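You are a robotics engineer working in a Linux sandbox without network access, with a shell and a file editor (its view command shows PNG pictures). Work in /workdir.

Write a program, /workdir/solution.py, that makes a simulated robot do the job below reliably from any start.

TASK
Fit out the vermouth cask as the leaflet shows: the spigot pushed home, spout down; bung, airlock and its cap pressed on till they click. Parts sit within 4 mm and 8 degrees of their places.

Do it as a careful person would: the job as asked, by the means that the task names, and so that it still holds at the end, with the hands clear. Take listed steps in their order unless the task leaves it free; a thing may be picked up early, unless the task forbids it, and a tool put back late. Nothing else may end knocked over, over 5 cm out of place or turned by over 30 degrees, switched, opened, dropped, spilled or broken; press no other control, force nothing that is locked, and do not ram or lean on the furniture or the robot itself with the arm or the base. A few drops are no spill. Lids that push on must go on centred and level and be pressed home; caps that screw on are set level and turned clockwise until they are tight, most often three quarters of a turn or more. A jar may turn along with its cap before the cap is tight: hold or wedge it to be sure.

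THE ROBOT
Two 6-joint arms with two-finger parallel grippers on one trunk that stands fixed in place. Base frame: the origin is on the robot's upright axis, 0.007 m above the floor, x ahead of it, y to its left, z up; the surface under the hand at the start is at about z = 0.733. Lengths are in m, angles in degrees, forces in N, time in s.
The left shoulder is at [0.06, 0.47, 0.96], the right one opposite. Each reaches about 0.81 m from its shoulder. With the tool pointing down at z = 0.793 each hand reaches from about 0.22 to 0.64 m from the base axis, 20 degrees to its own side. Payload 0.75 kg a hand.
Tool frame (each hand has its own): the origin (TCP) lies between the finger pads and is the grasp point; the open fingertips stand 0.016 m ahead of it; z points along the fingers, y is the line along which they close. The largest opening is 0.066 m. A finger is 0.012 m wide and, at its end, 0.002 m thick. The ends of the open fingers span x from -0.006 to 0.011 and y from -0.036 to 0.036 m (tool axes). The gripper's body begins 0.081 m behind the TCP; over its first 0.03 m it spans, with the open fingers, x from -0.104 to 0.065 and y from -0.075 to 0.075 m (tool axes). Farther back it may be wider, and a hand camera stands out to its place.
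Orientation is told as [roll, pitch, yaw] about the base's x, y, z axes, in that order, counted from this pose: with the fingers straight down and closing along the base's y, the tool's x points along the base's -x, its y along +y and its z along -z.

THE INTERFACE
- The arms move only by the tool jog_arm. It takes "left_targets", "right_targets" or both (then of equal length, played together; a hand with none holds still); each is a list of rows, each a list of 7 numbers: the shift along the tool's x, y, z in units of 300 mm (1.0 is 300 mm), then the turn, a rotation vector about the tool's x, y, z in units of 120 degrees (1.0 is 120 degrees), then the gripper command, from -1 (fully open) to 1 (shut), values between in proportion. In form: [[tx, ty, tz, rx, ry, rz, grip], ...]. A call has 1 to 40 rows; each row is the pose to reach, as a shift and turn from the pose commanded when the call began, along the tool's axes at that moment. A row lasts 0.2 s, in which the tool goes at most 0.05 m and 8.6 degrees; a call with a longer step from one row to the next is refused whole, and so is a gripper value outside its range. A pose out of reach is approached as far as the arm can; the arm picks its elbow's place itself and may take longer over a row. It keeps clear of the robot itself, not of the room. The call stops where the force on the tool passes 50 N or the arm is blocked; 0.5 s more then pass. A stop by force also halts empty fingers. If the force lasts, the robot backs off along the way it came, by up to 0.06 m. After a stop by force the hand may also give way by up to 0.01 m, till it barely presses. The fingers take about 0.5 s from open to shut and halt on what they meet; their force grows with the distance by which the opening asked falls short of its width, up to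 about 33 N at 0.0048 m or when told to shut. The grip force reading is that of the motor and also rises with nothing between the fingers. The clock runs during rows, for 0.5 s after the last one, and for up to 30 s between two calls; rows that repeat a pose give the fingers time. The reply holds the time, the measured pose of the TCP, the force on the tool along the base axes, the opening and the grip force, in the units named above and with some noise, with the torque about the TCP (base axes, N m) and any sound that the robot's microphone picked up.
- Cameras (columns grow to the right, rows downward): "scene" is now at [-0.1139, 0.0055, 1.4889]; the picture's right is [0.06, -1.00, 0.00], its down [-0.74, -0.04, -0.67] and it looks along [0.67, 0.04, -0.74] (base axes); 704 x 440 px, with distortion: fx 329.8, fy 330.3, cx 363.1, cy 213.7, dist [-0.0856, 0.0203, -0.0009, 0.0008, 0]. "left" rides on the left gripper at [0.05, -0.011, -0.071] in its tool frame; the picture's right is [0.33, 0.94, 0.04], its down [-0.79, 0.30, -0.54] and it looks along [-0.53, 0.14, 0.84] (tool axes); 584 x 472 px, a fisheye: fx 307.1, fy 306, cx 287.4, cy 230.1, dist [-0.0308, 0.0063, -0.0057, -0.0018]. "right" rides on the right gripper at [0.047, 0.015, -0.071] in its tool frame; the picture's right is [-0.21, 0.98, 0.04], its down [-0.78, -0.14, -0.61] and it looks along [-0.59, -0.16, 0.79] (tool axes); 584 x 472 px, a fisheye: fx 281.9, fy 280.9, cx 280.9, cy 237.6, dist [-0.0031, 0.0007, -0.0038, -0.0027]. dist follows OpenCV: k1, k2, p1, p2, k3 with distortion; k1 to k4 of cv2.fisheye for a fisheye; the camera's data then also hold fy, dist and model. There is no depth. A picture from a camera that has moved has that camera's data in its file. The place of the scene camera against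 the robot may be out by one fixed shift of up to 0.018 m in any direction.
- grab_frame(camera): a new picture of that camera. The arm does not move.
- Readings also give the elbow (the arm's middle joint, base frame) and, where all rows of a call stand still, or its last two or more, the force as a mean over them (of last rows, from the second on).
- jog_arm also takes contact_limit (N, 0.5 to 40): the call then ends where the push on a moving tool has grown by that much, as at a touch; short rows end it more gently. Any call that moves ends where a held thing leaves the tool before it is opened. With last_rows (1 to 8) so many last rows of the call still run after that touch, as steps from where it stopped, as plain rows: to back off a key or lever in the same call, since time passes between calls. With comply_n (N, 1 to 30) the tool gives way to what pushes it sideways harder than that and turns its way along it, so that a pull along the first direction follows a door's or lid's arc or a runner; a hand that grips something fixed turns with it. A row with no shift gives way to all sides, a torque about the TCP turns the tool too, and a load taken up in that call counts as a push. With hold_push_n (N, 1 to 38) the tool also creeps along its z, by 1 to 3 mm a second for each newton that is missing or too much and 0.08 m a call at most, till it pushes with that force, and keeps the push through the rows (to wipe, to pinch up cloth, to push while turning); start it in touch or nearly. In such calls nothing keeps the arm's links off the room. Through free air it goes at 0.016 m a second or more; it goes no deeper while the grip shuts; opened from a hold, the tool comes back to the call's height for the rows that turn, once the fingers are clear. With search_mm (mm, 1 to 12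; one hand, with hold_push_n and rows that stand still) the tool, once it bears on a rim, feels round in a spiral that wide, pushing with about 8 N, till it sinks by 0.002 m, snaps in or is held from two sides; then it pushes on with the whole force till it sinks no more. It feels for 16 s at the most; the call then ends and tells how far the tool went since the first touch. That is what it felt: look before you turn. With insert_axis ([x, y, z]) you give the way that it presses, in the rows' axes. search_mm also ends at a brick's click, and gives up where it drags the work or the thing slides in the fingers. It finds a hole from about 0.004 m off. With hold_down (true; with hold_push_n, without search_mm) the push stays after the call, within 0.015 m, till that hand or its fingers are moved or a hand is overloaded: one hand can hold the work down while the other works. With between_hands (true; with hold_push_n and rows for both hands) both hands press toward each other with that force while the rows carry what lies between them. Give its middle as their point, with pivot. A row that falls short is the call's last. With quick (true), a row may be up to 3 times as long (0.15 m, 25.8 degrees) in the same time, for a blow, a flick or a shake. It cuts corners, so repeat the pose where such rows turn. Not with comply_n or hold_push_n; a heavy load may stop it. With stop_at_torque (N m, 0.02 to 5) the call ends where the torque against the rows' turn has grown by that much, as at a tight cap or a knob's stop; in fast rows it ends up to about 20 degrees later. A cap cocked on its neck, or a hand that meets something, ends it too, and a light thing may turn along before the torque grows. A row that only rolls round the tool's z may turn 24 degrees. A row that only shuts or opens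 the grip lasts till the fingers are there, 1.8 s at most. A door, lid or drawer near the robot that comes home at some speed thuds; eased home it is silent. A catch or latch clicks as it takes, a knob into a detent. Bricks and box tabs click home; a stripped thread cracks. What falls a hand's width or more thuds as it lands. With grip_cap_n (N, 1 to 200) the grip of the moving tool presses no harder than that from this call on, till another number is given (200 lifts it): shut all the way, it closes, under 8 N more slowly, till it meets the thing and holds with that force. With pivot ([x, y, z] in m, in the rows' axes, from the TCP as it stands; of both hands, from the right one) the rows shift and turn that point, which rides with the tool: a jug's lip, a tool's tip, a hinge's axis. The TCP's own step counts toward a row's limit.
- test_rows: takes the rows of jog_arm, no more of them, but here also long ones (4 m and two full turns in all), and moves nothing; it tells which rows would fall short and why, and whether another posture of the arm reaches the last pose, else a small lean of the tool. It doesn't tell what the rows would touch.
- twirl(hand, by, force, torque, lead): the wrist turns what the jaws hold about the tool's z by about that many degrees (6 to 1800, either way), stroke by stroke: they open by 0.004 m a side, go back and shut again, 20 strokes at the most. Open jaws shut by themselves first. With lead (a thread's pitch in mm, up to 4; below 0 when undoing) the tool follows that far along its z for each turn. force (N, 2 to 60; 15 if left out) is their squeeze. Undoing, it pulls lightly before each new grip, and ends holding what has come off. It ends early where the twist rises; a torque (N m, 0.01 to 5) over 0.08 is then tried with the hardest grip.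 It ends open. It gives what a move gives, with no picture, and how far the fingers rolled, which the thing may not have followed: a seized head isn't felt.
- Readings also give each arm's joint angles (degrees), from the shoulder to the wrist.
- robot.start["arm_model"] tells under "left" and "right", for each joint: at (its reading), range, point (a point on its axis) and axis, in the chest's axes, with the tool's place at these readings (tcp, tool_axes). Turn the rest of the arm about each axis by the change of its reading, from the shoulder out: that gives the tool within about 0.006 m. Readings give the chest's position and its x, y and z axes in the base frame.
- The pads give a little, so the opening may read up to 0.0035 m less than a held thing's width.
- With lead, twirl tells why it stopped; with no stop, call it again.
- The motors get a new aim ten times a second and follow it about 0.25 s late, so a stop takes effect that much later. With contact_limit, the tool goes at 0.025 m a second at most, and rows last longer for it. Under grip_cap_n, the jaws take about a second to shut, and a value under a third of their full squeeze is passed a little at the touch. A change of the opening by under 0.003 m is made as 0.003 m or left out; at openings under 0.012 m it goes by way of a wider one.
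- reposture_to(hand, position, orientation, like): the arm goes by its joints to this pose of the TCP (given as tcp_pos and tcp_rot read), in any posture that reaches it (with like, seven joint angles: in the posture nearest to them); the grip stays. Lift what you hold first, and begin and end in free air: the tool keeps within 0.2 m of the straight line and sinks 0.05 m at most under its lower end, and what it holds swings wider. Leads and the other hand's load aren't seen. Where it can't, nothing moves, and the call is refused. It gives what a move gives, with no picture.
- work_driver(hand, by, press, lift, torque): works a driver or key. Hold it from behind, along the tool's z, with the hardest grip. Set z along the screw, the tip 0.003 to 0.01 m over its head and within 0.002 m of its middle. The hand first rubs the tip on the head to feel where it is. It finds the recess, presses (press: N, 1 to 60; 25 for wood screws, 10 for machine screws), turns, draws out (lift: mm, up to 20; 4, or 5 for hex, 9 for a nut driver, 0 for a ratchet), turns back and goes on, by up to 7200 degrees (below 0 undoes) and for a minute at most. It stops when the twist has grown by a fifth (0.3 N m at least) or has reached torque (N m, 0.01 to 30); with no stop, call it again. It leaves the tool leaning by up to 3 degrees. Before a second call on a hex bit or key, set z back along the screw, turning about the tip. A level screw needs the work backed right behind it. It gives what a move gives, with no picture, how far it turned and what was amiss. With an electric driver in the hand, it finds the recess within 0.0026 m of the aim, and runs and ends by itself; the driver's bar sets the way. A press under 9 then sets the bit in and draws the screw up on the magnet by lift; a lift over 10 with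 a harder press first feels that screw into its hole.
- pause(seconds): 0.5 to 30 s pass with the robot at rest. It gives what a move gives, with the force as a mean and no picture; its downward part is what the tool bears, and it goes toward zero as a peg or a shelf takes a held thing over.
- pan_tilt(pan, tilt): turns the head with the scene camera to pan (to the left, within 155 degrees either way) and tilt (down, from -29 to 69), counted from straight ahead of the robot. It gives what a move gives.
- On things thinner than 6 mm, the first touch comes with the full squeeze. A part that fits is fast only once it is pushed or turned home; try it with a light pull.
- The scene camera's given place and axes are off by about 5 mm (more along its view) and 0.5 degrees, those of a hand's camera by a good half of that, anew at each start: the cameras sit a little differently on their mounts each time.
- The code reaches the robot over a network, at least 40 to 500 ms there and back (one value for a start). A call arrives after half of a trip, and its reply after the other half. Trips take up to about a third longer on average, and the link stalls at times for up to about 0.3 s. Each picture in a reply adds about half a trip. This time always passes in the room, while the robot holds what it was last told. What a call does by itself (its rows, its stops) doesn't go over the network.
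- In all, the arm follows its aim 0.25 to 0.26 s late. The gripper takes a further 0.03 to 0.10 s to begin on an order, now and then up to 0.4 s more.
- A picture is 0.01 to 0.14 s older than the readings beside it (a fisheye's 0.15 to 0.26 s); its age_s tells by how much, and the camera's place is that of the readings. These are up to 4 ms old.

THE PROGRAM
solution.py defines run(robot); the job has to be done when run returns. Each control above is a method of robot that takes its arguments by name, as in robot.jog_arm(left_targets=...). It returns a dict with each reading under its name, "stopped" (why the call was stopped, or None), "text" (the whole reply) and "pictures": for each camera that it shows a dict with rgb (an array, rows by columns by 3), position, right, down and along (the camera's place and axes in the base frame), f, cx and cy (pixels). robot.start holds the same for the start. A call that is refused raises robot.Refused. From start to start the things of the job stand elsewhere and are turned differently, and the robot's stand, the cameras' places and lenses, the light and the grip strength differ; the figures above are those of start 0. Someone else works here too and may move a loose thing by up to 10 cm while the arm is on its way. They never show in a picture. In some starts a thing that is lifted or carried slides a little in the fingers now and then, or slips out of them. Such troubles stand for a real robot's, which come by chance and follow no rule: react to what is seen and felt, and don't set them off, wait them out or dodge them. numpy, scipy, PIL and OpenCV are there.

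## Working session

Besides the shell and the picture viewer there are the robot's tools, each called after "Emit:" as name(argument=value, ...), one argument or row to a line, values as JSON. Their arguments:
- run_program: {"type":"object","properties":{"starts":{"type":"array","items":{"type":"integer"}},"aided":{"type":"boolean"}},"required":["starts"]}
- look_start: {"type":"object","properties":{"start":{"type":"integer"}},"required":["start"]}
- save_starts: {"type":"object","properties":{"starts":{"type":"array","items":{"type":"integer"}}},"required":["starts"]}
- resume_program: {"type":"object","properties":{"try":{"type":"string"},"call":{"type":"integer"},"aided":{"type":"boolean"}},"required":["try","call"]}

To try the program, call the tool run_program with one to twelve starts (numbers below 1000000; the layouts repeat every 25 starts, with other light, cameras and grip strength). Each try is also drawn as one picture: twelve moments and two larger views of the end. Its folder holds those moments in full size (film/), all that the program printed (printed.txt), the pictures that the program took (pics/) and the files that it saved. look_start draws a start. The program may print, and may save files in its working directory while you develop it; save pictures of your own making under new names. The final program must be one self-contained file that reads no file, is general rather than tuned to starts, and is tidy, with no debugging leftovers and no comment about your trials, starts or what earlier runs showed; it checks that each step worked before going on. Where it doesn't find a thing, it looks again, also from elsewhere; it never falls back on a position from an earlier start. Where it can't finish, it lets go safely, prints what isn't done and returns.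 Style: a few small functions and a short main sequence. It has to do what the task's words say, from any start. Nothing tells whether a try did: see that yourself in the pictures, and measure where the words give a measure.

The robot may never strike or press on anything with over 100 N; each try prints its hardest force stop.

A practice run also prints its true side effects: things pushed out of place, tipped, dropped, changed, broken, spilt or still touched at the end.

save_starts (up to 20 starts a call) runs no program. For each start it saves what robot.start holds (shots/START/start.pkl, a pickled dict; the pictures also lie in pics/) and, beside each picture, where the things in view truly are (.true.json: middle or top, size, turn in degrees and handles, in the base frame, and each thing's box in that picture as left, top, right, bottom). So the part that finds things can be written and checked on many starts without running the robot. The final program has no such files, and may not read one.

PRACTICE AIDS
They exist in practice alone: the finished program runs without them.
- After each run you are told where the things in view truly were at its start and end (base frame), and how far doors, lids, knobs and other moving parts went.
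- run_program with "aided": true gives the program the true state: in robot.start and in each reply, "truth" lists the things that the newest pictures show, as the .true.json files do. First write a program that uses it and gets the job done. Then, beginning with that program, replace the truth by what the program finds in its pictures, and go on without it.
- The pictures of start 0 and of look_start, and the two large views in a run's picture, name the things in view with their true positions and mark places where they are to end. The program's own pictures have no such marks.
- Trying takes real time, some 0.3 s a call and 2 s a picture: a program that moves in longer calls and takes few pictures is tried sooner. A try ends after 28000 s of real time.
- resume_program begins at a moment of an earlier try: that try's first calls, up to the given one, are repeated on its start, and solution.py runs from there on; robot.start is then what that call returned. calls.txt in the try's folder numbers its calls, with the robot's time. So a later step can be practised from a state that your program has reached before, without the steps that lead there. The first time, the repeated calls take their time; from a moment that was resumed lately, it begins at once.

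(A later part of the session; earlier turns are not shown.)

```bash
cd /workdir; cat src/25_parts.py src/60_planning.py
```

```text
@dataclass
class Part:
    """What a part looks like, and where and how it is fitted to its host."""
    shape: Shape
    colour: str
    host: str
    seat: np.ndarray        # its pose in the host's frame
    depth: float            # how far it goes in, along its own -z
    snaps: bool = False
    stands: bool = True


PARTS = {  # in the leaflet's order
    'cup': Part(CUP, 'red', 'cask', pose((-150, 0, 12)), 6),
    'spigot': Part(SPIGOT, 'wood', 'cask', pose((-67.2, 0, 79.6), -90 * DEG * Y), 25.5, stands=False),
    'handle': Part(HANDLE, 'dark', 'spigot', pose((-3.1, 0, 83.4), 90 * DEG * Y), 17.5),
    'bung': Part(BUNG, 'red', 'cask', pose(184.5 * Z), 10.5, snaps=True),
    'airlock': Part(AIRLOCK, 'clear', 'bung', pose(9.6 * Z), 16.5, snaps=True, stands=False),
    'float': Part(FLOAT, 'yellow', 'airlock', pose(25.5 * Z), 41),
    'cap': Part(CAP, 'blue', 'airlock', pose(59 * Z), 7, snaps=True),
}
AROUND = np.arange(0, 360, 15) * DEG
ALONG_X, ALONG_Y = AROUND[6::12], AROUND[::12]
HOLDS = {  # heights at which a thing may be pinched, with its thickness there and the ways the jaws may close
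    'cask': [(191.5, 38.2, ALONG_X)],
    'cup': [(18, 51, AROUND)],
    'spigot': [(50, 19, AROUND), (58, 19, AROUND)],
    'handle': [(33, 8.2, ALONG_X), (31, 33.6, ALONG_Y)],
    'bung': [(20, 34, AROUND), (22.5, 34, AROUND)],
    'airlock': [(38, 38, AROUND), (52, 38, AROUND)],
    'float': [(49, 9, AROUND), (24, 25, AROUND)],
    'cap': [(19, 31.6, AROUND), (22, 31.6, AROUND), (5, 44.8, AROUND)],
}


def nearest_alike(place, thing):
    """Of the poses in which a thing at this place looks the same, the one nearest to its own."""
    turn, step = inv(place) @ thing.pose, 2 * np.pi / thing.shape.turns
    return place @ spin(Z, step * round(np.arctan2(turn[1, 0] - turn[0, 1], turn[0, 0] + turn[1, 1]) / step))


# ---------------------------------------------------------------------------- planning

FINGER_BALLS = np.concatenate([np.linspace(tip, base, 9) for tip, base in [
    ((-.5, 1, 15.5, 1), (-17, 10, -33, 7)), ((6, 1, 15.5, 1), (21, 10, -33, 7)), ((2.5, 1, 15.5, 1), (2, 17, -35, 13))]]
    + [box((-9, 14), [16], (-45, -62), [15])])
HAND_BALLS = np.r_[FINGER_BALLS, FINGER_BALLS * [1, -1, 1, 1],
                   box((-8, 6), range(-60, 61, 15), [-86], [15]), box((-19, 17), (-72, 72), (-94, -77), [4]),
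                   box([-96], (-10, 10), [-107], [16]), box([-77], (-10, 10), [-116], [16]),
                   [(-52, 0, -123, 15), (-20, 3, -115, 24), (0, 3, -115, 24), (0, 0, -150, 36), (0, 0, -180, 30), (0, 0, -200, 32)]]
JAW_TRAVEL = np.outer(np.sign(HAND_BALLS[:, 1]) * (HAND_BALLS[:, 2] > -70), Y / 2)
FOREARM_BALLS = box([0], [0], range(0, 300, 30), [34])
PITCHES = np.arange(-130, 131, 10) * DEG
BACK_OFF, LIFT, PLAY = 45, 35, 16


def hand_balls(widths):
    return HAND_BALLS[:, :3] + np.multiply.outer(np.minimum(widths, OPEN), JAW_TRAVEL)


def clearance(arm, joints, widths, things, load=np.zeros((0, 3))):
    """For each posture, the least gap between the things and the hand, its camera, its load or the forearm."""
    frames = chain(arm.base, joints)
    centres = np.concatenate([apply(frames[5], hand_balls(widths)), apply(frames[5], [apply(arm.mount, -11 * Z), *load]),
                              apply(frames[2], FOREARM_BALLS[:, :3])], -2)
    radii = np.r_[HAND_BALLS[:, 3], 14, np.zeros(len(load)), FOREARM_BALLS[:, 3]]
    return np.min([(thing.distance(centres, 70) - radii).min(-1) for thing in things], axis=0)


def rate(arm, tools, widths, things):
    """Cost and postures of short runs of tool poses (stations x runs), with the jaws' widths."""
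    options = arm.postures(np.array(tools))
    margins = np.minimum(options - JOINT_RANGE[0], JOINT_RANGE[1] - options)
    strain = np.exp(-np.abs(margins) / (8 * DEG)).sum(3) + 2 * np.exp(-(options[..., 4] / (14 * DEG)) ** 2)
    strain += np.exp((32 - options[..., 2] / DEG) / 8)  # a stretched arm has no reach to spare
    swing = np.abs(np.diff(options, axis=1)).max((1, 3), initial=0)
    costs = np.where((margins > 0).all((1, 3)) & (swing < 1), strain.max(1) + swing ** 2, np.inf)
    postures = np.where((costs[0] <= costs[1])[:, None], *np.nan_to_num(options))
    costs = costs.min(0)
    for joints, width in zip(postures, np.broadcast_to(widths, postures.shape[:2])):
        fine = np.isfinite(costs)
        if fine.any():
            gaps = clearance(arm, joints[fine], width[fine], things)
            costs[fine] += np.where(gaps > .5, 2.5 / (np.abs(gaps) + .5), np.inf)
    return costs, postures


def arch(arm, ends, shifts):
    """A smooth way between two postures, drawn towards the places that lie so far off their own."""
    options = np.nan_to_num(arm.postures(pose(shifts) @ arm.tool_at(ends)) - ends)
    pulls = np.clip(ends + options[norm(options, axis=2).argmin(0), [0, 1]].clip(-1, 1), *JOINT_RANGE)
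    knots = np.array([ends[0], *pulls.repeat(2, 0), ends[1]])[:, None]
    share = np.linspace(0, 1, int(np.abs(np.diff(knots, axis=0)).sum(0).max() / (5 * DEG)) + 5)[:, None]
    while len(knots) > 1:
        knots = knots[:-1] + np.diff(knots, axis=0) * (share - .1 * np.sin(2 * np.pi * share))
    return knots[0]


def route(arm, goal, things):
    """A clear way through joint space: straight if it can be, else arched as little as needed."""
    ends = np.array([arm.joints, goal])
    load = apply(arm.grasp, arm.load.shape.corners[::3] * arm.load.scale) if arm.load else []
    room = clearance(arm, ends, arm.width, things, load)
    for ample, height in product((18, 10, 5), np.linspace(0, 350, 150)):
        path = arch(arm, ends, height * DICE.normal(Z, .4, (2, 3)))
        dense = ndimage.zoom(path, (2.5, 1), order=1, mode='nearest')
        places = arm.tool_at(dense)[:, :3, 3]
        needed = np.minimum(ample, (room - 3 + .1 * norm(places[:, None] - places[[0, -1]], axis=2)).min(1))
        if (clearance(arm, dense, arm.width, things, load) > needed).all():
            return path[1:]
    raise Setback(f'no clear way for the {arm.side} arm')


def grasps(scene, thing, odd=False):
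    """Tool poses in a thing's frame that pinch it across its axis, with their widths and costs; odd ones lie in between.

    Thin holds cost more where the fingers hide them from the camera, as do holds at the foot and those like failed ones."""
    turn, lean, shallow = DICE.uniform(0, [15 * DEG, 10 * DEG, 6]) * odd
    ways = [(azimuth + turn * (sides is AROUND), height * thing.scale, width * thing.scale, pitch + lean)
            for azimuth, (height, width, sides), pitch in product(AROUND, HOLDS[thing.name], PITCHES) if azimuth in sides]
    azimuths, heights, widths, pitches = np.transpose(ways)
    tools = pose(np.outer(heights, Z)) @ spin(Z, azimuths) @ spin(Y, pitches) @ FINGERS_DOWN @ pose(-PINCH - shallow * Z)
    gaps = (thing.distance(apply(thing.pose @ tools, hand_balls(widths + 5))) - HAND_BALLS[:, 3]).min(1)
    distrust = sum(1.5 * np.exp(-norm((tools[:, 2] - tool[2]) * [2, 2, 2, .1], axis=1) ** 2)
                   for other, tool in scene.letdowns if other is thing)
    costs = (widths < 12) * np.exp(.3 + pitches / (25 * DEG)) + 3 * (heights < 10) + shallow / 4 + distrust
    return tools, widths, np.where(gaps > 2, costs, np.inf)


def pushes(cask):
    """Like grasps, but for setting the spread fingertips before the cask's head, low enough not to tip it."""
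    heights, tilts, rolls = np.transpose(list(product((70, 85, 100), AROUND[1:6], ALONG_Y)))
    tips = pose((np.outer(heights, Z) - 98 * X) * cask.scale) @ spin(Y, -tilts) @ spin(Z, rolls)
    tools, widths = tips @ FINGERS_DOWN @ pose(-FINGER[0] * Z), np.full(len(tips), 26)
    gaps = (cask.distance(apply(cask.pose @ tools, hand_balls(widths + PLAY))) - HAND_BALLS[:, 3]).min(1)
    return tools, widths, np.where(gaps > 2, heights / 50, np.inf)


@dataclass
class Stop:
    """Ways for one arm to hold a part at one place; indexing picks one of them."""
    arm: Arm
    place: np.ndarray
    cost: np.ndarray
    tool: np.ndarray        # in the part's frame
    width: np.ndarray
    backed_off: np.ndarray  # the posture with the open hand clear of the part
    lifted: np.ndarray      # the posture with the part clear of the place

    def __getitem__(self, index):
        return Stop(self.arm, self.place, *(ways[index] for ways in list(vars(self).values())[2:]))


def rate_stop(arm, thing, family, places, things, pressed=False):
    """Rate the grasps on a part that is taken or left at the first of the places, and moved by the others."""
    tools, widths, costs = family
    held = np.array(places)[:, None] @ tools
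    tilt = np.arccos(np.clip(-held[..., 2, 2].max(0), -1, 1))
    fine, postures = np.isfinite(costs) & (tilt < 95 * DEG), np.zeros((len(places) + 3, len(tools), 6))
    looking_up = np.maximum(0, -held[0, :, 2, 0])
    costs = np.where(fine, costs + tilt ** 2 + looking_up * (1 + 2 * pressed * looking_up), np.inf)
    approach = [held[0, fine] @ pose(-back * Z) for back in (BACK_OFF, BACK_OFF / 2, 0)]
    jaws = [widths[fine] + PLAY] * 3 + [widths[fine]] * len(places)
    extra, postures[:, fine] = rate(arm, [*approach, *held[:, fine]], jaws, things)
    costs[fine] += extra + pressed * np.exp((58 - postures[2, fine, 2] / DEG) / 12)
    count = len(tools) // min(thing.shape.turns, len(AROUND))
    best = costs.reshape(-1, count).argmin(0) * count + np.arange(count)
    return Stop(arm, places[0], costs, tools, widths, postures[0], postures[-1])[best]


def lifting(place, way=LIFT * Z):
    return pose(np.outer([0, .5, 1], way)) @ place


def ease_of_taking(scene, thing, tries=30):
    """The least cost of taking a loose part, and the grasps for it; in a tight spot, odd ones are tried too."""
    options, places = [], lifting(thing.pose)
    while len(options) < tries and all(cost > 6 for cost, _ in options):
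        family = grasps(scene, thing, odd=bool(options))
        options.append((min(rate_stop(arm, thing, family, places, scene.around(thing)).cost.min() for arm in scene.arms), family))
    return min(options, key=lambda option: option[0])


def table_places(scene, thing):
    """For each of a part's stances, its usual one first, poses in which it could be set down."""
    for stance in sorted(stances(thing), key=lambda stance: round(abs(stance[2, 2] - PARTS[thing.name].stands))):
        yaws = [0] if thing.shape.turns == ROUND and abs(stance[2, 2]) > .99 else AROUND[::4]
        yield [pose(spot, yaw * Z) @ stance for spot, yaw in product(scene.free_spots(thing), yaws)]


def first_leg(scene, thing, family, stopovers, limit):
    """Start and end of the first leg on the easiest way to the seat, and whether that leg gets there.

    Sets of stopovers are added until a way is within the limit. A part that is not round may go in askew."""
    part, seat, nodes, tolls = PARTS[thing.name], scene.seat(thing), [], []

    def add(places, toll, pressed=False):
        nodes.append([rate_stop(arm, thing, family, places, scene.around(thing), pressed) for arm in scene.arms])
        tolls.append(toll)

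    add(lifting(thing.pose), 0)
    rolls = [0] if thing.shape.turns == ROUND else np.arange(-90, 91, 15) * DEG
    for roll in rolls:
        add(lifting(seat @ spin(Z, roll), (part.depth + 15) * seat[:3, 2]), 2 * bool(roll) + 2 * abs(roll), part.snaps)
    for places in stopovers:
        for place in places:
            add(lifting(place), 4)
        costs = np.array([np.r_[left.cost, right.cost] for left, right in nodes])
        legs = np.array([(costs + row).min(1) + tolls for row in costs])
        totals, previous = sparse.csgraph.dijkstra(legs, indices=0, return_predecessors=True)
        goal = end = 1 + totals[1:1 + len(rolls)].argmin()
        if totals[goal] < limit:
            while previous[end]:
                end = previous[end]
            return *easiest(zip(nodes[0], nodes[end]))[1:], end == goal


def plan_carry(scene, thing):
    """A leg straight to the seat if there is an easy one, else the first of a way over the table."""
    for attempt in range(15):
        if leg := first_leg(scene, thing, grasps(scene, thing, odd=attempt > 0), [[]], 11):
            return leg
    for attempt in range(5):
        family = grasps(scene, thing, odd=True) if attempt else ease_of_taking(scene, thing)[1]
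        if leg := first_leg(scene, thing, family, table_places(scene, thing), np.inf):
            return leg
    raise Setback(f'no hand can take the {thing.name} to its seat')


def easiest(legs):
    """Cost, start and end of the easiest of some legs, each a pair of stops, with its best grasp."""
    options = [(np.inf, None, None)]
    for start, end in legs:
        grasp = (start.cost + end.cost).argmin()
        options.append((start.cost[grasp] + end.cost[grasp], start[grasp], end[grasp]))
    return min(options, key=lambda option: option[0])


def plan_aside(scene, thing, later):
    """Start and end of a leg to a place on the table that is in the open now and in the later scene, if there is one."""
    family, things = ease_of_taking(scene, thing)[1], scene.around(thing)
    starts = [rate_stop(arm, thing, family, lifting(thing.pose), things) for arm in scene.arms]
    for places in table_places(later, thing):
        cost, *leg = easiest((start, rate_stop(start.arm, thing, family, lifting(place), things + later.around(thing)))
                             for start, place in product(starts, places))
        if cost < np.inf:
            return leg


def plan_shift(scene, thing, family, place, pressed=False):
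    """Start and end of a leg, if there is one, that slides or turns a thing towards a place as far as one grasp allows."""
    things, way = scene.around(thing), glide(thing.pose, nearest_alike(place, thing), 40)
    for count in range(len(way), 0, -1):
        places = [thing.pose, *way[:count]]
        cost, *leg = easiest((rate_stop(arm, thing, family, places, things, pressed),
                              rate_stop(arm, thing, family, places[::-1], things)) for arm in scene.arms)
        if cost < (25 if count > 1 else np.inf):
            return leg
```

```bash
cd /workdir; cat src/70_scene.py src/80_skills.py
```

```text
# --------------------------------------------------------------------------- the scene

VIEWPOINTS = np.array([  # for the left hand: place, lean about x and y, and yaw; the right hand mirrors them
    (240, 300, 1060, 0, 15, -20), (220, 60, 1030, 0, 0, 0), (250, 120, 1050, -20, 15, 70), (420, 120, 1080, -10, 0, 50),
    (520, 260, 1080, 0, 0, -75), (500, 420, 1080, 15, -15, -150), (360, 500, 1080, -15, -25, -100),
    (280, 500, 1070, 25, 15, -10)])
PARKED = (260, 420, 1070, 0, 0, 0)
SOUGHT = {'block': (BLOCK, 'wood'), 'rest': (REST, 'dark'),
          **{name: (PARTS[name].shape, PARTS[name].colour) for name in sorted(PARTS, key='airlock'.__eq__)}}
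SEEN, FAINT = .3, {'airlock': .2, 'float': .2}  # the share of its outline that a thing must show
LIMITS = np.array([9, 4, 8 * DEG, 7 * DEG])


class Scene:
    """The arms, where everything is, and which parts are fitted."""

    def __init__(self, robot):
        self.arms = [Arm(robot, 'left'), Arm(robot, 'right')]
        self.things, self.fitted, self.snapped, self.corrected, self.letdowns = {}, set(), set(), [], []
        self.table_top, self.cask_place = None, None

    def around(self, thing=None):
        return [PLATFORM] + [other for other in self.things.values() or [UNSEEN] if other is not thing]

    def imagine(self, names, drawn_out=0):
        """The scene as it would be with these parts fitted and the cask slid lengthwise to so far in front of its place."""
        other, cask = copy(self), self.things['cask']
        way = (inv(cask.pose) @ self.cask_place)[0, 3] - drawn_out
        other.things = {**self.things, 'cask': replace(cask, pose=cask.pose @ pose(way * X))}
        for name in names:
            other.things[name] = replace(self.things[name], pose=other.seat(self.things[name]))
        return other

    def seat(self, thing):
        part = PARTS[thing.name]
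        return self.things[part.host].pose @ pose(part.seat[:3, 3] * (thing.scale - 1)) @ part.seat

    def misfit(self, thing):
        """How far a part is from home: sideways, outward, in tilt and in roll."""
        off = twist(inv(nearest_alike(self.seat(thing), thing)) @ thing.pose)
        return np.array([norm(off[:2]), off[2], norm(off[3:5]), abs(off[5])])

    def in_seat(self, thing):
        part = PARTS.get(thing.name)
        return part and (np.abs(self.misfit(thing)) < [6, part.depth * thing.scale - 2, 25 * DEG, np.inf]).all()

    def is_home(self, thing):
        """Half of the limits is aimed for; a part gets more of them once it is fitted, or as it is corrected."""
        share = min(.9, .5 + .06 * self.corrected.count(thing) + .15 * (thing in self.fitted))
        return thing in self.snapped if PARTS[thing.name].snaps else (np.abs(self.misfit(thing)) < share * LIMITS).all()

    def undone(self):
        return [name for name in PARTS if name not in self.things or not self.is_home(self.things[name])]

    def free_spots(self, thing):
        """Roomy places all over the table, well away from its edges."""
        spots = PLAN[::5, ::5].reshape(-1, 3) + self.things['table'].pose[:3, 3]
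        spots = spots[overhang(spots, self.table_top) < -thing.shape.radius - 50]
        room = np.min([other.distance(spots + height * Z, 100) for other in self.around(thing) if other.name != 'table'
                       for height in (5, 50)], axis=0)
        while room.max() > thing.shape.radius + 10:
            yield spots[room.argmax()]
            room[norm(spots - spots[room.argmax()], axis=1) < 70] = 0

    def room_for_cask(self, drawn_out):
        cask = self.imagine([], drawn_out).things['cask']
        others = [thing for thing in self.things.values() if thing.name in SOUGHT and thing not in self.fitted]
        return cask.place(BOARD)[:, 0].min() > 180 and all(cask.distance(other.place(other.shape.inside)).min() > 6 for other in others)

    def hover(self, arm, viewpoint):
        x, y, z, roll, pitch, yaw = viewpoint * np.tile([1, arm.sign], 3)
        tool = pose((x, y, z), (roll * DEG, pitch * DEG, 0)) @ spin(Z, yaw * DEG) @ FINGERS_DOWN
        if norm((tool - arm.tool)[:3, 3]) > 20:
            for posture in arm.postures(pose(np.outer(range(0, 100, 20), Z)) @ tool)[0]:
                if posture[2] > JOINT_RANGE[0, 2] and clearance(arm, posture[None], OPEN, self.around())[0] > 15:
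                    return self.move(arm, posture)

    def move(self, arm, posture):
        arm.reset_aim()
        arm.follow(route(arm, posture, self.around(arm.load)))

    def travel(self, arm, posture):
        self.hover(self.arms[arm is self.arms[0]], PARKED)
        self.move(arm, posture)

    def survey(self, scatter):
        """Pictures from all over the table; with scatter, from fresh places."""
        views = []
        for arm, other in (self.arms, self.arms[::-1]):
            self.hover(other, PARKED)
            for viewpoint in VIEWPOINTS:
                self.hover(arm, viewpoint + scatter * DICE.uniform(-1, 1, 6) * [15, 30, 0, 5, 5, 15])
                if arm.grip < OPEN:
                    arm.set_grip(OPEN)
                views.append(arm.look())
        return views

    def take_stock(self, scatter=True):
        """Look over the table and find everything that is not fitted yet."""
        views = self.survey(scatter)
        if self.things:
            self.update(self.things['cask'], find_cask(views).pose)
        else:
            self.get_bearings(views)
        cask = self.things['cask']
        self.update(cask, self.spot_cask(views))
        known = [PLATFORM, cask, self.things['leaflet'], *self.fitted]
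        chart = Chart(views, cask.pose[2, 3], known)
        self.table_top = chart.find_table(cask)
        for name, (shape, colour) in SOUGHT.items():
            thing = self.things.get(name) or Thing(name, shape, np.eye(4), cask.scale)
            if thing not in known:
                best = best_views(thing, views, known)
                seated = name in self.things and self.in_seat(thing)
                met, place = self.search_seated(thing, best) if seated else search(thing, best, known, (2, 2, 1, 1, 1, 6))
                if met < 1.6 * SEEN:
                    met, place = unless_clearly((met if seated else 0, place), find(thing, colour, chart, views, known))
                if met > FAINT.get(name, SEEN):
                    self.things[name], thing.pose = thing, place
                    if name in PARTS:
                        thing.pose = best_stance(thing, best_views(thing, views, known), known, cask.pose[2, 3])
                    chart.erase(thing)
                    known.append(thing)
                elif name in PARTS:
                    raise Setback(f'the {name} was not found')

    def get_bearings(self, views):
        """Calibrate the arms, and find the cask, the table under it and the leaflet."""
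        calibrate(self.arms, views, np.geomspace(.08, .006, 10))
        spots = calibrate(self.arms, views, np.geomspace(.01, .003, 6))
        cask = find_cask(views)
        leaflet = find_leaflet(spots, views, cask)
        calibrate(self.arms, views, np.geomspace(.006, .003, 4), [cask, leaflet])
        self.things = {'cask': cask, 'leaflet': leaflet, 'table': Thing('table', TABLE, pose(cask.pose[2, 3] * Z))}
        self.cask_place = cask.pose

    def riders(self, host):
        """The host and the parts that it carries."""
        found = [host]
        for thing in map(self.things.get, PARTS):
            if thing and self.in_seat(thing) and self.things[PARTS[thing.name].host] in found:
                found += [thing] * all(arm.load is not thing for arm in self.arms)
        return found

    def update(self, host, place):
        change = place @ inv(host.pose)
        for thing in self.riders(host):
            thing.pose = change @ thing.pose

    def spot_cask(self, views, least=SEEN):
        """The pose of the cask in the views; its last one if they show too little of it."""
        cask, table = self.things['cask'], self.things['table'].pose
        level = table @ nudge(twist(inv(table) @ cask.pose) * [1, 1, 0, 0, 0, 1])
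        met, place = search(replace(cask, pose=level), views, self.around(), (3, 3, .4, .2, .2, 1), tries=6)
        if met < least and sum(len(scan_edges(cask, view, self.around(), table)[0]) for view in views) > 30:
            raise Setback('the cask is not where it was')
        return place if met > .45 else cask.pose

    def search_seated(self, thing, views):
        """Search for a part in its seat, where it is mostly right home but may have been jolted."""
        sight = views, [other for other in self.around() if other not in self.riders(thing)]
        met, place = unless_clearly(search(thing, *sight, (1, 1, 2, 1.5, 1.5, 15), thing.pose, 12),
                                    search(thing, *sight, (3, 3, 4, 10, 10, 35), thing.pose, 30 * (thing.shape.turns < ROUND) + 2))
        off = twist(inv(self.seat(thing)) @ place)
        sunk = replace(thing, pose=self.seat(thing) @ nudge(off * [.5, .5, 0, 0, 0, 1]))
        return unless_clearly(search(sunk, *sight, (1, 1, .3, .7, .7, 3), sunk.pose, 6), (met * (off[2] > -2), place))

    def watch(self, view, thing):
        """Bring the pose of a part up to date, in the hand, in its seat or on the table."""
        if thing is view.arm.load:
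            met, place = search_held(thing, view, self.around())
        elif self.in_seat(thing):
            met, place = self.search_seated(thing, [view])
        else:
            met, place = search_lying(thing, [view], self.around(), self.things['table'].pose[2, 3], (6, 6, 1, 1.5, 1.5, 8))
        if met < FAINT.get(thing.name, SEEN):
            self.fitted.discard(thing)
            raise Setback(f'the {thing.name} is not where it should be')
        self.update(thing, place)
        if thing is view.arm.load:
            view.arm.grasp = inv(view.arm.tool) @ place


# ----------------------------------------------------------------------------- handling

def inspect(scene, arm, thing):
    """Look at a part at the cask, and at what it sits on unless that is fast."""
    view = arm.look()
    scene.update(scene.things['cask'], scene.spot_cask([view]))
    if thing.name == 'handle':
        scene.watch(view, scene.things['spigot'])
    scene.watch(view, thing)


def visit(scene, thing, stop):
    """Bring the open hand up to a part, and look at it from there."""
    stop.arm.set_grip(stop.width + PLAY)
    scene.travel(stop.arm, stop.backed_off)
    if scene.in_seat(thing):
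        return inspect(scene, stop.arm, thing)
    view = stop.arm.look()
    scene.spot_cask([view], least=.2)
    scene.watch(view, thing)


def take(scene, thing, stop):
    arm, tool = stop.arm, thing.pose @ stop.tool
    scene.fitted.discard(thing)
    arm.line(tool @ pose(-25 * Z))
    arm.settle(tool)
    if norm((arm.tool - tool)[:3, 3]) < 5:
        arm.set_grip(0)
    if not stop.width / 2 < arm.width < stop.width + 4:
        let_go(arm)
        raise Setback(f'the {arm.side} hand missed the {thing.name}')
    arm.load, arm.grasp, arm.heard_click = thing, inv(arm.tool) @ thing.pose, False


def let_go(arm):
    arm.load = None
    arm.set_grip(arm.width + 4.5)
    arm.set_grip(arm.width + PLAY - 3)
    arm.line(arm.tool @ pose(-BACK_OFF * Z), 8)


def hold_at(arm, place):
    """The tool pose that brings the arm's load to a place."""
    return nearest_alike(place, arm.load) @ inv(arm.grasp)


def set_down(scene, thing, stop):
    arm = stop.arm
    scene.travel(arm, stop.lifted)
    with suppress(Setback):
        scene.watch(arm.look(), thing)
    arm.settle(hold_at(arm, pose(5 * Z) @ stop.place))
    arm.line(hold_at(arm, pose(-1 * Z) @ stop.place), 2)
    let_go(arm)
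    scene.watch(arm.look(), thing)


def insert(scene, thing, stop):
    """Line a held part up with its seat by sight, ease it in and take it home."""
    arm, part, roll = stop.arm, PARTS[thing.name], inv(scene.seat(thing)) @ stop.place
    mouth = part.depth * thing.scale
    scene.travel(arm, stop.lifted)
    inspect(scene, arm, thing)
    for aside in (0 * X, 0 * X, 0 * X, X, Y, -X, -Y):
        arm.line(hold_at(arm, scene.seat(thing) @ roll @ pose(aside + (mouth + 7) * Z)), 5)
        inspect(scene, arm, thing)
        arm.settle(hold_at(arm, scene.seat(thing) @ roll @ pose(aside + (mouth + 3) * Z)))
        arm.line(hold_at(arm, scene.seat(thing) @ roll @ pose(aside + max(mouth - 8, 1) * Z)), 2)
        if part.snaps and not scene.in_seat(thing):
            arm.push(-8 * Z, arm.grasp[:3, 3])
        inspect(scene, arm, thing)
        if scene.in_seat(thing):
            return push_home(scene, arm, scene.seat(thing) @ roll)
        if part.host in scene.undone():
            break
    raise Setback(f'the {thing.name} does not go in')


def press(scene, arm, thing, point):
    """With a point of the tool, bear down on a part until it clicks or the fingers slide; let go and check it."""
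    with suppress(Setback):
        for force in range(6, 45, 6):
            if not arm.heard_click and apply(arm.tool_at(arm.goal) - arm.tool, point)[2] < 5:
                arm.push(-force * Z, point)
        arm.push(0 * Z)
    let_go(arm)
    if arm.heard_click:
        scene.snapped.add(thing)
    inspect(scene, arm, thing)
    if thing in scene.snapped:
        thing.pose = scene.seat(thing)


def press_on_top(scene, arm, thing):
    """Press a part on with the fingertips, which does not depend on the strength of the grip."""
    tip = min(FINGER[:4] * [1, 0, 1], key=lambda corner: apply(arm.tool, corner)[2])
    tool = pose(thing.place(thing.shape.corners.max(0) * Z) - apply(arm.tool, tip)) @ arm.tool
    arm.line(pose(12 * Z) @ tool)
    arm.set_grip(18 * thing.scale)
    arm.settle(pose(4 * Z) @ tool)
    arm.heard_click = False
    arm.line(tool, 2)
    press(scene, arm, thing, tip)


def push_home(scene, arm, place):
    """Slide the load to its place, press it on if it is of that kind, let go and check it.

    The spigot shifts easily, so the handle serves to push it home once more."""
    thing, spigot = arm.load, scene.things['spigot']
    if PARTS[thing.name].snaps:
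        arm.line(hold_at(arm, place), 3)
        return press(scene, arm, thing, arm.grasp[:3, 3])
    place = place @ pose((-1.5 if thing is spigot else 1) * Z)
    arm.line(hold_at(arm, place), 3)
    if thing.name == 'handle':
        place = scene.seat(spigot) @ pose((-1.5, 0, -3)) @ inv(spigot.pose) @ place
        arm.line(hold_at(arm, place), 2)
        spigot.pose = scene.seat(spigot)
    arm.settle(hold_at(arm, place), 2)
    let_go(arm)
    inspect(scene, arm, thing)


def carry(scene, thing, start, end, to_seat=False):
    """Take a part to its seat or to a place on the table; if that fails, put it back."""
    arm = start.arm
    try:
        visit(scene, thing, start)
        take(scene, thing, start)
        arm.line(pose(LIFT * Z) @ arm.tool)
        (insert if to_seat else set_down)(scene, thing, end)
    except Setback:
        scene.letdowns.append((thing, start.tool))
        if arm.load and arm.width > start.width / 2 and not scene.in_seat(thing):
            set_down(scene, thing, start)
        raise


def correct(scene, thing, slack=np.inf):
    """Set right a part that is in its seat but not home, or that stands out by more than the slack.

    The spigot is taken by the handle once that is in."""
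    held = scene.riders(thing)[-1] if thing.name == 'spigot' else thing
    leg = plan_shift(scene, held, grasps(scene, held), scene.seat(held), PARTS[held.name].snaps)
    if not leg:
        raise Setback(f'no hand can shift the {held.name}')
    start, end = leg
    aim = inv(scene.seat(held)) @ end.place
    visit(scene, held, start)
    if not scene.is_home(thing) or scene.misfit(thing)[1] > slack:
        scene.corrected.append(thing)
        if thing.name in ('bung', 'cap') and (scene.misfit(thing) < .7 * LIMITS).all() and scene.corrected.count(thing) % 2:
            return press_on_top(scene, start.arm, thing)
        take(scene, held, start)
        scene.watch(start.arm.look(), held)
        push_home(scene, start.arm, scene.seat(held) @ aim)


def slide_cask(scene, drawn_out):
    """Slide the bare cask to so far in front of its place: pulled by its collar, or pushed on its head."""
    cask, place = scene.things['cask'], scene.imagine([], drawn_out).things['cask'].pose
    way = (inv(cask.pose) @ place)[0, 3]
    family = pushes(cask) if way > 0 else grasps(scene, cask)
    leg = abs(way) > 12 and scene.room_for_cask(drawn_out) and plan_shift(scene, cask, family, place)
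    if not leg:
        return
    start, end = leg
    arm, heading = start.arm, np.sign(way) * place[:3, 0]
    visit(scene, cask, start)
    if way > 0:
        arm.line(cask.pose @ start.tool, 8)
        arm.line(pose(4 * heading) @ cask.pose @ start.tool, 2)
        arm.load, arm.grasp = cask, inv(arm.tool) @ cask.pose
    else:
        take(scene, cask, start)
    arm.line(hold_at(arm, pose(2 * Z) @ end.place), 3)
    for force in range(2, 13, 2):
        if (end.place - cask.pose)[:3, 3] @ heading > 4:
            arm.push(force * heading)
    arm.line(pose(-heading) @ arm.tool)
    let_go(arm)
    if way > 0:  # the fingertips may slide across the head
        cask.pose = place @ pose((inv(place) @ cask.pose)[0, 3] * X)
    scene.update(cask, scene.spot_cask([arm.look()]))


# ----------------------------------------------------------------------------- the job

def fit_parts(scene):
    """Work on the first part that is not home, until all are."""
    for _ in range(30):
        if not scene.undone():
            return
        thing = scene.things[scene.undone()[0]]
        if scene.in_seat(thing):
            correct(scene, thing)
        else:
            carry(scene, thing, *plan_carry(scene, thing))
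        scene.fitted.update(scene.things[name] for name in PARTS if name not in scene.undone())
    raise Setback('the parts do not stay home')


def bring_out(scene):
    """Move parts into the open that the fitted cask would hem in; if need be, draw it forward meanwhile."""
    for count, name in enumerate(PARTS):
        thing, later = scene.things[name], scene.imagine(list(PARTS)[:count])
        cost = ease_of_taking(later, thing, 1)[0]
        if cost > 6:
            costs = {way: ease_of_taking(scene.imagine([], way), thing, 3)[0] + 2 * bool(way) + way / 20
                     for way in range(0, 91, 15) if not way or scene.room_for_cask(way)}
            if min(costs.values()) < cost - 1:
                slide_cask(scene, min(costs, key=costs.get))
                if leg := plan_aside(scene, thing, later):
                    carry(scene, thing, *leg)
    slide_cask(scene, 0)


def assemble(scene):
    if not scene.fitted:
        bring_out(scene)
    fit_parts(scene)
    correct(scene, scene.things['spigot'], slack=1)  # pressing the other parts on can shake it loose
    fit_parts(scene)


def clear_hands(scene):
    for arm in scene.arms:
        with suppress(Setback):
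            holding, arm.load = arm.load and arm.width > 3, None
            if holding:
                let_go(arm)
            scene.hover(arm, PARKED)


def run(robot):
    scene = Scene(robot)
    for attempt in range(12):
        try:
            scene.take_stock(scatter=attempt > 0)
            assemble(scene)
            break
        except (Setback, ValueError) as reason:
            print('Looking again, because', reason)
        finally:
            clear_hands(scene)
    print('Not fitted: ' + ', '.join(scene.undone()) if scene.undone() else 'All parts are fitted.')
```

```bash
cd /workdir; cat src/10_geometry.py src/20_shapes.py src/30_arm.py
```

```text
"""Fit out the vermouth cask: drip cup, spigot, handle, bung, airlock, float and cap.

The hand cameras survey the table, which also calibrates both arms. Each part is then
found by its outline, carried (by way of the table where it must change hands or grip),
fitted and checked by sight. Lengths are in mm, angles in radians, forces in N; poses
are 4 x 4 matrices in the base frame unless their name says otherwise.
"""
from contextlib import suppress
from copy import copy
from dataclasses import dataclass, replace
from itertools import combinations, product

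import cv2
import numpy as np
from numpy.linalg import inv, norm
from scipy import ndimage, sparse
from scipy.spatial import ConvexHull
from scipy.spatial.transform import Rotation

DEG = np.pi / 180
X, Y, Z = np.eye(3)
DICE = np.random.default_rng(0)


class Setback(Exception):
    """A step did not come out as planned."""


# ---------------------------------------------------------------------------- geometry

def pose(shift=(0, 0, 0), turn=(0, 0, 0)):
    """Rigid transforms from shifts and rotation vectors."""
    shift, turn = np.broadcast_arrays(np.asarray(shift, float), np.asarray(turn, float))
    out = np.tile(np.eye(4), shift.shape[:-1] + (1, 1))
    matrices = Rotation.from_rotvec(turn.reshape(-1, 3).copy()).as_matrix()
    out[..., :3, :3] = matrices.reshape(turn.shape + (3,))
    out[..., :3, 3] = shift
    return out


def spin(axis, angles):
    return pose(turn=np.multiply.outer(angles, axis))


def nudge(six):
    return pose(six[..., :3], six[..., 3:])


def twist(transform):
    """The shift and rotation vector of transforms, as six numbers each."""
    shift = transform[..., :3, 3]
    turn = Rotation.from_matrix(transform[..., :3, :3].reshape(-1, 3, 3)).as_rotvec()
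    return np.concatenate([shift, turn.reshape(shift.shape)], -1)


def apply(transform, points):
    """Every one of the points under every one of the transforms."""
    points = np.asarray(points, float)
    if points.ndim == 1:
        return transform[..., :3, :3] @ points + transform[..., :3, 3]
    return points @ np.swapaxes(transform[..., :3, :3], -1, -2) + transform[..., None, :3, 3]


def unit(vectors):
    return vectors / (norm(vectors, axis=-1, keepdims=True) + 1e-12)


def skew(vectors):
    return np.cross(np.eye(3), vectors[..., None, :])


def overhang(points, edges):
    """How far points lie outside the edges of a convex area, seen from above."""
    return (points[..., :2] @ edges[:, :2].T + edges[:, 2]).max(-1)


def glide(start, end, step):
    """Poses along the straight way from start to end, at most step apart."""
    way = twist(inv(start) @ end)
    count = int(max(norm(way[:3]), 150 * norm(way[3:])) / step) + 1
    return start @ nudge(np.linspace(0, way, count + 1)[1:])


# ------------------------------------------------------------------------------ shapes

def lathe(*profile, axis=Z, at=(0, 0, 0)):
    """Corners of a convex turned solid, from (radius, height) pairs."""
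    around = apply(spin(axis, np.arange(24) * 15 * DEG), np.roll(axis, 1))
    return np.concatenate([radius * around + height * axis for radius, height in profile]) + at


def box(*spans):
    return np.array(list(product(*spans)), float)


def rounded(corners, radius):
    """A box with its edges rounded off."""
    ball = apply(spin(Z, np.arange(15, 360, 30) * DEG), apply(spin(Y, np.arange(15, 180, 30) * DEG), 1.035 * Z)).reshape(-1, 3)
    return corners.mean(0) + np.sign(ball) * (np.ptp(corners, axis=0) / 2 - radius) + radius * ball


class Shape:
    """A union of convex solids, which looks alike in so many turns about its z axis.

    Solids given as clear do not hide what lies behind them."""

    def __init__(self, *solids, clear=(), turns=1):
        self.turns, self.alike = turns, spin(Z, np.arange(turns) * 2 * np.pi / turns)
        self.corners = np.concatenate([*solids, *clear])
        self.middle = (self.corners.min(0) + self.corners.max(0)) / 2
        self.radius = norm(self.corners - self.middle, axis=1).max()
        self.solids, edges = [], []
        for corners in (*solids, *clear):
            hull, middle = ConvexHull(corners), corners.mean(0)
            radius = norm(corners - middle, axis=1).max()
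            self.solids.append((middle, radius, np.unique(hull.equations.round(4), axis=0)))
            for face, corner in np.argwhere(hull.neighbors > np.arange(len(hull.neighbors))[:, None]):
                normals = hull.equations[[face, hull.neighbors[face, corner]], :3]
                start, end = corners[np.delete(hull.simplices[face], corner)]
                if normals[0] @ normals[1] < .9999:
                    count = int(norm(end - start) / np.clip(radius / 9, 3, 8)) + 1
                    edges += [(start + (end - start) * (k + .5) / count, unit(end - start), *normals)
                              for k in range(count)]
        self.opaque, self.edges = self.solids[:len(solids)], np.swapaxes(edges, 0, 1)
        points = DICE.uniform(self.corners.min(0), self.corners.max(0), (int(60 * self.radius), 3))
        self.inside = points[Thing('', self, np.eye(4)).distance(points) < 0]


@dataclass(eq=False)
class Thing:
    name: str
    shape: Shape
    pose: np.ndarray
    scale: float = 1

    def place(self, points):
        return apply(self.pose, np.asarray(points) * self.scale)

    def local(self, points):
        return apply(inv(self.pose), points) / self.scale

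    @property
    def middle(self):
        return self.place(self.shape.middle)

    def distance(self, points, far=60):
        """How far points lie outside the thing, up to far."""
        points = self.local(points)
        out = np.full(points.shape[:-1], float(far))
        close = norm(points - self.shape.middle, axis=-1) < self.shape.radius + far
        points, gaps = points[close], out[close]
        for middle, radius, planes in self.shape.solids:
            near = norm(points - middle, axis=1) - radius < gaps
            gaps[near] = np.minimum(gaps[near], (planes[:, :3] @ points[near].T + planes[:, 3:]).max(0) * self.scale)
        out[close] = gaps
        return out

    def hides(self, eye, points, margin):
        """Which of the points the thing, grown by margin, hides from the eye."""
        eye = self.local(eye)
        rays, hidden = self.local(points) - eye, np.zeros(len(points), bool)
        directions = unit(rays)
        for middle, radius, planes in self.shape.opaque:
            near = ~hidden & (norm(middle - eye) ** 2 - (directions @ (middle - eye)) ** 2 < (radius + margin) ** 2)
            if near.any():
                rate = planes[:, :3] @ rays[near].T + 1e-9
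                share = (margin - planes[:, :3] @ eye - planes[:, 3])[:, None] / rate
                hidden[near] = np.where(rate < 0, share, 0).max(0) < np.where(rate > 0, share, 1).min(0)
        return hidden

    def outline(self, eye):
        """Points and directions of the edges that show from the eye."""
        points, along, first, second = self.shape.edges
        to_eye = unit(self.local(eye) - points)
        facing = np.sort([(first * to_eye).sum(1), (second * to_eye).sum(1)], axis=0)
        shown = (facing[1] > 0) & ((facing[0] < 0) | ((first * second).sum(1) < .85))
        shown[shown] = ~self.hides(eye, self.place(points[shown]), -.15)
        return self.place(points[shown]), along[shown] @ self.pose[:3, :3].T


def staves(*profile):
    return lathe(*profile, axis=X, at=110.7 * Z)


def disc(radius, height, **place):
    return lathe((radius, height - .1), (radius, height), **place)


ROUND = 360
HOOPS = [(71.4, 34.9), (70, 48.1), (65.4, 75.9), (61.7, 92.8)]
BOARD = box((-184.8, 84.6), (-59.7, 59.7), (.5, 10))
CASK = Shape(staves((71.4, -34.9), (72.1, 0), (71.4, 34.9)),
             *[staves(*np.multiply(HOOPS[k:k + 2], (1, end))) for k in range(3) for end in (1, -1)],
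             *[box((54.2 * end, 69.6 * end), (-55, 55), (10, 62)) for end in (1, -1)],
             BOARD, lathe((19.1, 175), (19.1, 195)),
             clear=[disc(13.8, 195.1), disc(25, 15.8, at=-150 * X), disc(29, 15.5, at=-150 * X)])
BLOCK = Shape(box((-85, 85), (-40, 40), (0, 22)), turns=2)
REST = Shape(box((-60, 60), (-25, 25), (0, 7.3)),
             *[box(x, y, (7.3, top)) for x in ((-15.8, -8.2), (36.3, 43.9))
               for y, top in (((-20, 20), 31.2), ((-20, -11), 40.3), ((11, 20), 40.3))])
LEAFLET = Shape(np.r_[box((-212, 212), (0, 1), [4]), box((-212, 212), (153, 154), [268])],
                box((-212, 212), (1, 120), (0, 3)))
CUP = Shape(lathe((21.4, 0), (26, 26)), turns=ROUND)
SPIGOT = Shape(lathe((8.3, 0), (9.3, 25.4)), lathe((12.4, 25.4), (12.4, 33.4)), lathe((9.5, 33.4), (9.5, 80)),
               lathe((13.5, -10.6), (13.5, 14.2), axis=X, at=83.4 * Z), lathe((6.5, -10), (5, -29.6), axis=X, at=83.4 * Z),
               clear=[disc(6.8, 14.3, axis=X, at=83.4 * Z)])
HANDLE = Shape(lathe((5.1, 0), (5.1, 17.3)), lathe((8.8, 17.3), (8.8, 22.2)),
               rounded(box((-4.1, 4.1), (-16.8, 16.8), (22.5, 39.5)), 2.4), turns=2)
BUNG = Shape(lathe((11, 0), (12.2, 12)), lathe((17, 12), (17, 26)), clear=[disc(6, 26.1)], turns=ROUND)
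AIRLOCK = Shape(lathe((3.8, 0), (3.8, 16.5)), lathe((3.8, 15.5), (19, 23.5), (19, 66)), turns=ROUND)
FLOAT = Shape(lathe((12.5, 0), (12.5, 31.5), (4.4, 36.5)), lathe((4.4, 35.5), (4.4, 51.2)), turns=ROUND)
CAP = Shape(lathe((22.4, 0), (22.4, 10)), lathe((15.8, 10), (15.8, 25.4)), turns=ROUND)
PLATFORM = Thing('platform', Shape(box((-300, 178), (-620, 620), (0, 838))), np.eye(4))
UNSEEN = Thing('unseen', Shape(box((180, 1e3), (-1e3, 1e3), (0, 980)), box((560, 1e3), (-1e3, 1e3), (0, 1040))), np.eye(4))
TABLE = Shape(box((0, 1e3), (-1e3, 1e3), (-50, 0)))


# -------------------------------------------------------------------------------- arms

JOINT_AXES = np.array([Z, Y, Y, Z, Y, Z])
LINKS = np.array([0 * Z, 0 * Z, 59.55 * X + 300 * Z, 300 * Z, 0 * Z, 199.7 * Z])
JOINT_RANGE = np.array([[-172, -100, 22, -172, -101, -172], [172, 68, 174, 172, 122, 172]]) * DEG
STIFFNESS = np.array([43, 230, 280, 78, 90, 10]) * 1e3
WEIGHTS = [(1, (40, 0, 204), 8), (2, (0, 0, 188), 7), (5, (-10, 0, -130), 9)]
FINGERS_DOWN = spin(Y, np.pi)
OPEN, PINCH = 66, np.array([2.7, 0, 10.5])
FINGER = np.r_[box((-2, 7.5), (0, 2), [16.5]), box((-20, 22.5), [4], [-32]), box((-20, 21), [27.5], [-37]),
               box((-23, 29), (5, 26.5), [-70])]
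FINGERS = {side: Shape(FINGER * [1, side, 1]) for side in (1, -1)}


def chain(base, joints):
    """The frame after each joint; the last one is the tool's."""
    frames = [base]
    for index, (link, axis) in enumerate(zip(LINKS, JOINT_AXES)):
        frames.append(frames[-1] @ pose(link, joints[..., index, None] * axis))
    return frames[1:]


class Arm:
    """One arm, in its true joint angles: the readings plus the calibrated offsets."""

    def __init__(self, robot, side):
        self.robot, self.side = robot, side
        self.sign = 1 if side == 'left' else -1
        self.shoulder = np.array([60, 470 * self.sign, 960.])
        self.errors, self.heading, self.grip = np.zeros((3, 6)), np.zeros(6), OPEN
        self.load, self.grasp, self.heard_click = None, None, False
        self.read(robot.start)
        self.stated_mount = inv(self.stated) @ camera_pose(robot.start['pictures'][side])
        self.reset_aim()

    def tool_at(self, joints):
        return chain(self.base, joints)[-1]

    def stated_at(self, readings):
        return chain(pose(self.shoulder), readings)[-1]

    def postures(self, tool):
        """Both elbow-up joint solutions for tool poses; NaN where out of reach."""
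        upper, lower, hand = norm(LINKS[[2, 3, 5]], axis=1)
        crank = np.arctan2(LINKS[2, 0], LINKS[2, 2])
        tool = inv(self.base) @ tool
        x, y, z = np.moveaxis(apply(tool, -hand * Z), -1, 0)
        cosine = (x * x + y * y + z * z - upper ** 2 - lower ** 2) / (2 * upper * lower)
        bend, waist = np.arccos(np.clip(cosine, -1, 1)), np.arctan2(y, x)
        lean = np.arctan2(np.hypot(x, y), z) - np.arctan2(lower * np.sin(bend), upper + lower * cosine)
        wrist = spin(Y, -lean - bend) @ spin(Z, -waist) @ tool
        both = np.array([np.stack([waist, lean - crank, bend + crank,
                                   np.arctan2(flip * wrist[..., 1, 2], flip * wrist[..., 0, 2]),
                                   flip * np.arccos(np.clip(wrist[..., 2, 2], -1, 1)),
                                   np.arctan2(flip * wrist[..., 2, 1], -flip * wrist[..., 2, 0])], -1)
                         for flip in (1, -1)])
        return np.where(np.abs(cosine)[..., None] < 1, both, np.nan)

    def solve(self, tools):
        """Joint angles along a run of tool poses that begins near the present posture."""
        path = [self.joints]
        for options in np.swapaxes(self.postures(np.asarray(tools)), 0, 1):
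            if np.isnan(options).any():
                raise Setback('the way is out of reach')
            path.append(options[norm(options - path[-1], axis=1).argmin()])
        return np.array(path[1:])

    def torques(self, joints, link, point, force):
        """The joint torques of a force that acts at a point of a link."""
        frames = np.array(chain(self.base, joints))
        axes = np.einsum('nij,nj->ni', frames[:, :3, :3], JOINT_AXES)
        levers = apply(frames[link], point) - frames[:, :3, 3]
        return np.cross(axes, levers) @ force * (np.arange(6) <= link)

    def lag(self, joints):
        """How far the aim must lead each joint against weight and friction."""
        load = sum(self.torques(joints, link, point, -weight * Z) for link, point, weight in WEIGHTS) / 1e3
        friction = np.array([.15, .4, .38, .15, .2, .15]) + np.array([0, .1, 0, 0, 0, 0]) * np.abs(load)
        sag = np.array([0, .14, 0, 0, 0, 0]) + np.array([0, .16, .085, .7, .5, 0]) * load
        return (self.heading * friction - sag) * DEG

    @property
    def joints(self):
        return self.reading + self.offset

    @property
    def tool(self):
        return self.tool_at(self.joints)

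    @property
    def mount(self):
        return self.stated_mount @ nudge(self.errors[2])

    @property
    def base(self):
        return pose(self.shoulder) @ nudge(self.errors[0])

    @property
    def offset(self):
        return self.errors[1]

    def ask(self, control, **arguments):
        try:
            reply = getattr(self.robot, control)(**arguments)
        except self.robot.Refused as reason:
            raise Setback(reason) from None
        self.heard_click |= any(line.startswith('heard') and ('snap' in line or 'click' in line)
                                for line in reply['text'].splitlines())
        return reply

    def read(self, reply):
        turn = Rotation.from_euler('xyz', reply[self.side + '_tcp_rot'], degrees=True).as_rotvec()
        self.stated = pose(np.array(reply[self.side + '_tcp_pos']) * 1e3, turn) @ FINGERS_DOWN
        angles = np.array(reply[self.side + '_joint angles']) * DEG
        angles[::2] *= -self.sign
        self.reading = self.sharpen(np.delete(angles, 2), self.stated)
        self.width = reply[self.side + '_gripper_width'] * 1e3
        if self.load:
            self.load.pose = self.tool @ self.grasp

    def sharpen(self, joints, tool):
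        """Refine rounded joint readings by the finer reading of the tool's pose."""
        here, scale = inv(self.stated_at(joints)), np.repeat([1, 1 / DEG], 3)
        slope = twist(here @ self.stated_at(joints + 1e-5 * np.eye(6))) * scale * 1e5
        return joints + np.linalg.solve(slope @ slope.T + np.eye(6) / DEG ** 2, slope @ (twist(here @ tool) * scale))

    def reset_aim(self):
        """Hold the present posture by an absolute command, so that the commanded pose is known."""
        self.heading = np.zeros(6)
        aim = self.aim_for(self.joints)
        tool, like = self.stated_at(aim), np.insert(aim, 2, 0) / DEG
        like[::2] *= -self.sign
        turn = Rotation.from_matrix((tool @ FINGERS_DOWN)[:3, :3]).as_euler('xyz', degrees=True)
        self.read(self.ask('reposture_to', hand=self.side, position=(tool[:3, 3] / 1e3).tolist(),
                           orientation=turn.tolist(), like=like.tolist()))
        self.aim = aim

    def aim_for(self, joints, force=0 * Z, point=0 * Z):
        """The command that holds a posture while a point of the tool pushes with a force."""
        return joints - self.offset + self.lag(joints) + self.torques(joints, 5, point, force) / STIFFNESS

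    def follow(self, path):
        """Move through joint postures."""
        aims, self.goal = [self.aim], self.joints
        for joints in path:
            self.heading = np.clip(self.heading + (joints - self.goal) / (.15 * DEG), -1, 1)
            aims += self.steps(aims[-1], self.aim_for(joints))
            self.goal = joints
        self.play(aims[1:])
        if norm((self.tool - self.tool_at(self.goal))[:3, 3]) > 25:
            self.reset_aim()
            raise Setback(f'the {self.side} arm fell short')

    def steps(self, start, end):
        """Aims from start to end, close enough together to be rows."""
        for count in range(1, 200):
            aims = np.linspace(start, end, count + 1)
            tools = self.stated_at(aims)
            way = twist(inv(tools[:-1]) @ tools[1:])
            if norm(way[:, :3], axis=1).max() < 40 and norm(way[:, 3:], axis=1).max() < 8 * DEG \
                    and np.abs(end - start).max() < 10 * DEG * count:
                return list(aims[1:])

    def play(self, aims):
        """Send the arm through these aims, and let it come to rest."""
        aims = np.array(aims + aims[-1:] * 2)
        for batch in np.array_split(aims, len(aims) // 22 + 1):
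            rows = twist(inv(self.stated_at(self.aim)) @ self.stated_at(batch)) / np.repeat([300, 120 * DEG], 3)
            rows = np.c_[rows, np.full(len(rows), 1 - 2 * self.grip / OPEN)]
            reply = self.ask('jog_arm', **{self.side + '_targets': rows.tolist()})
            self.read(reply)
            self.aim = self.reading if reply['stopped'] else batch[-1]
            if reply['stopped']:
                self.reset_aim()
                raise Setback(reply['stopped'])

    def line(self, tool, step=15):
        self.follow(self.solve(glide(self.tool, tool, step)))

    def settle(self, tool, within=1.5):
        """Go straight to a pose, and correct until the readings agree with it."""
        self.line(tool, 10)
        for _ in range(3):
            if norm(twist(inv(tool) @ self.tool) * np.repeat([1, 40], 3)) < within:
                break
            self.line(tool)

    def push(self, force, point=0 * Z):
        """Bear with a force on whatever keeps this point of the tool from its last goal."""
        self.heading = np.zeros(6)
        self.play(self.steps(self.aim, self.aim_for(self.goal, force, point)))

    def set_grip(self, width):
        self.grip = min(width, OPEN)
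        self.play([self.aim])

    def look(self):
        return View(self, self.ask('grab_frame', camera=self.side)['pictures'][self.side])


def camera_pose(picture):
    axes = np.array([picture['right'], picture['down'], picture['along']]).T
    return pose(np.array(picture['position']) * 1e3, Rotation.from_matrix(axes).as_rotvec())
```

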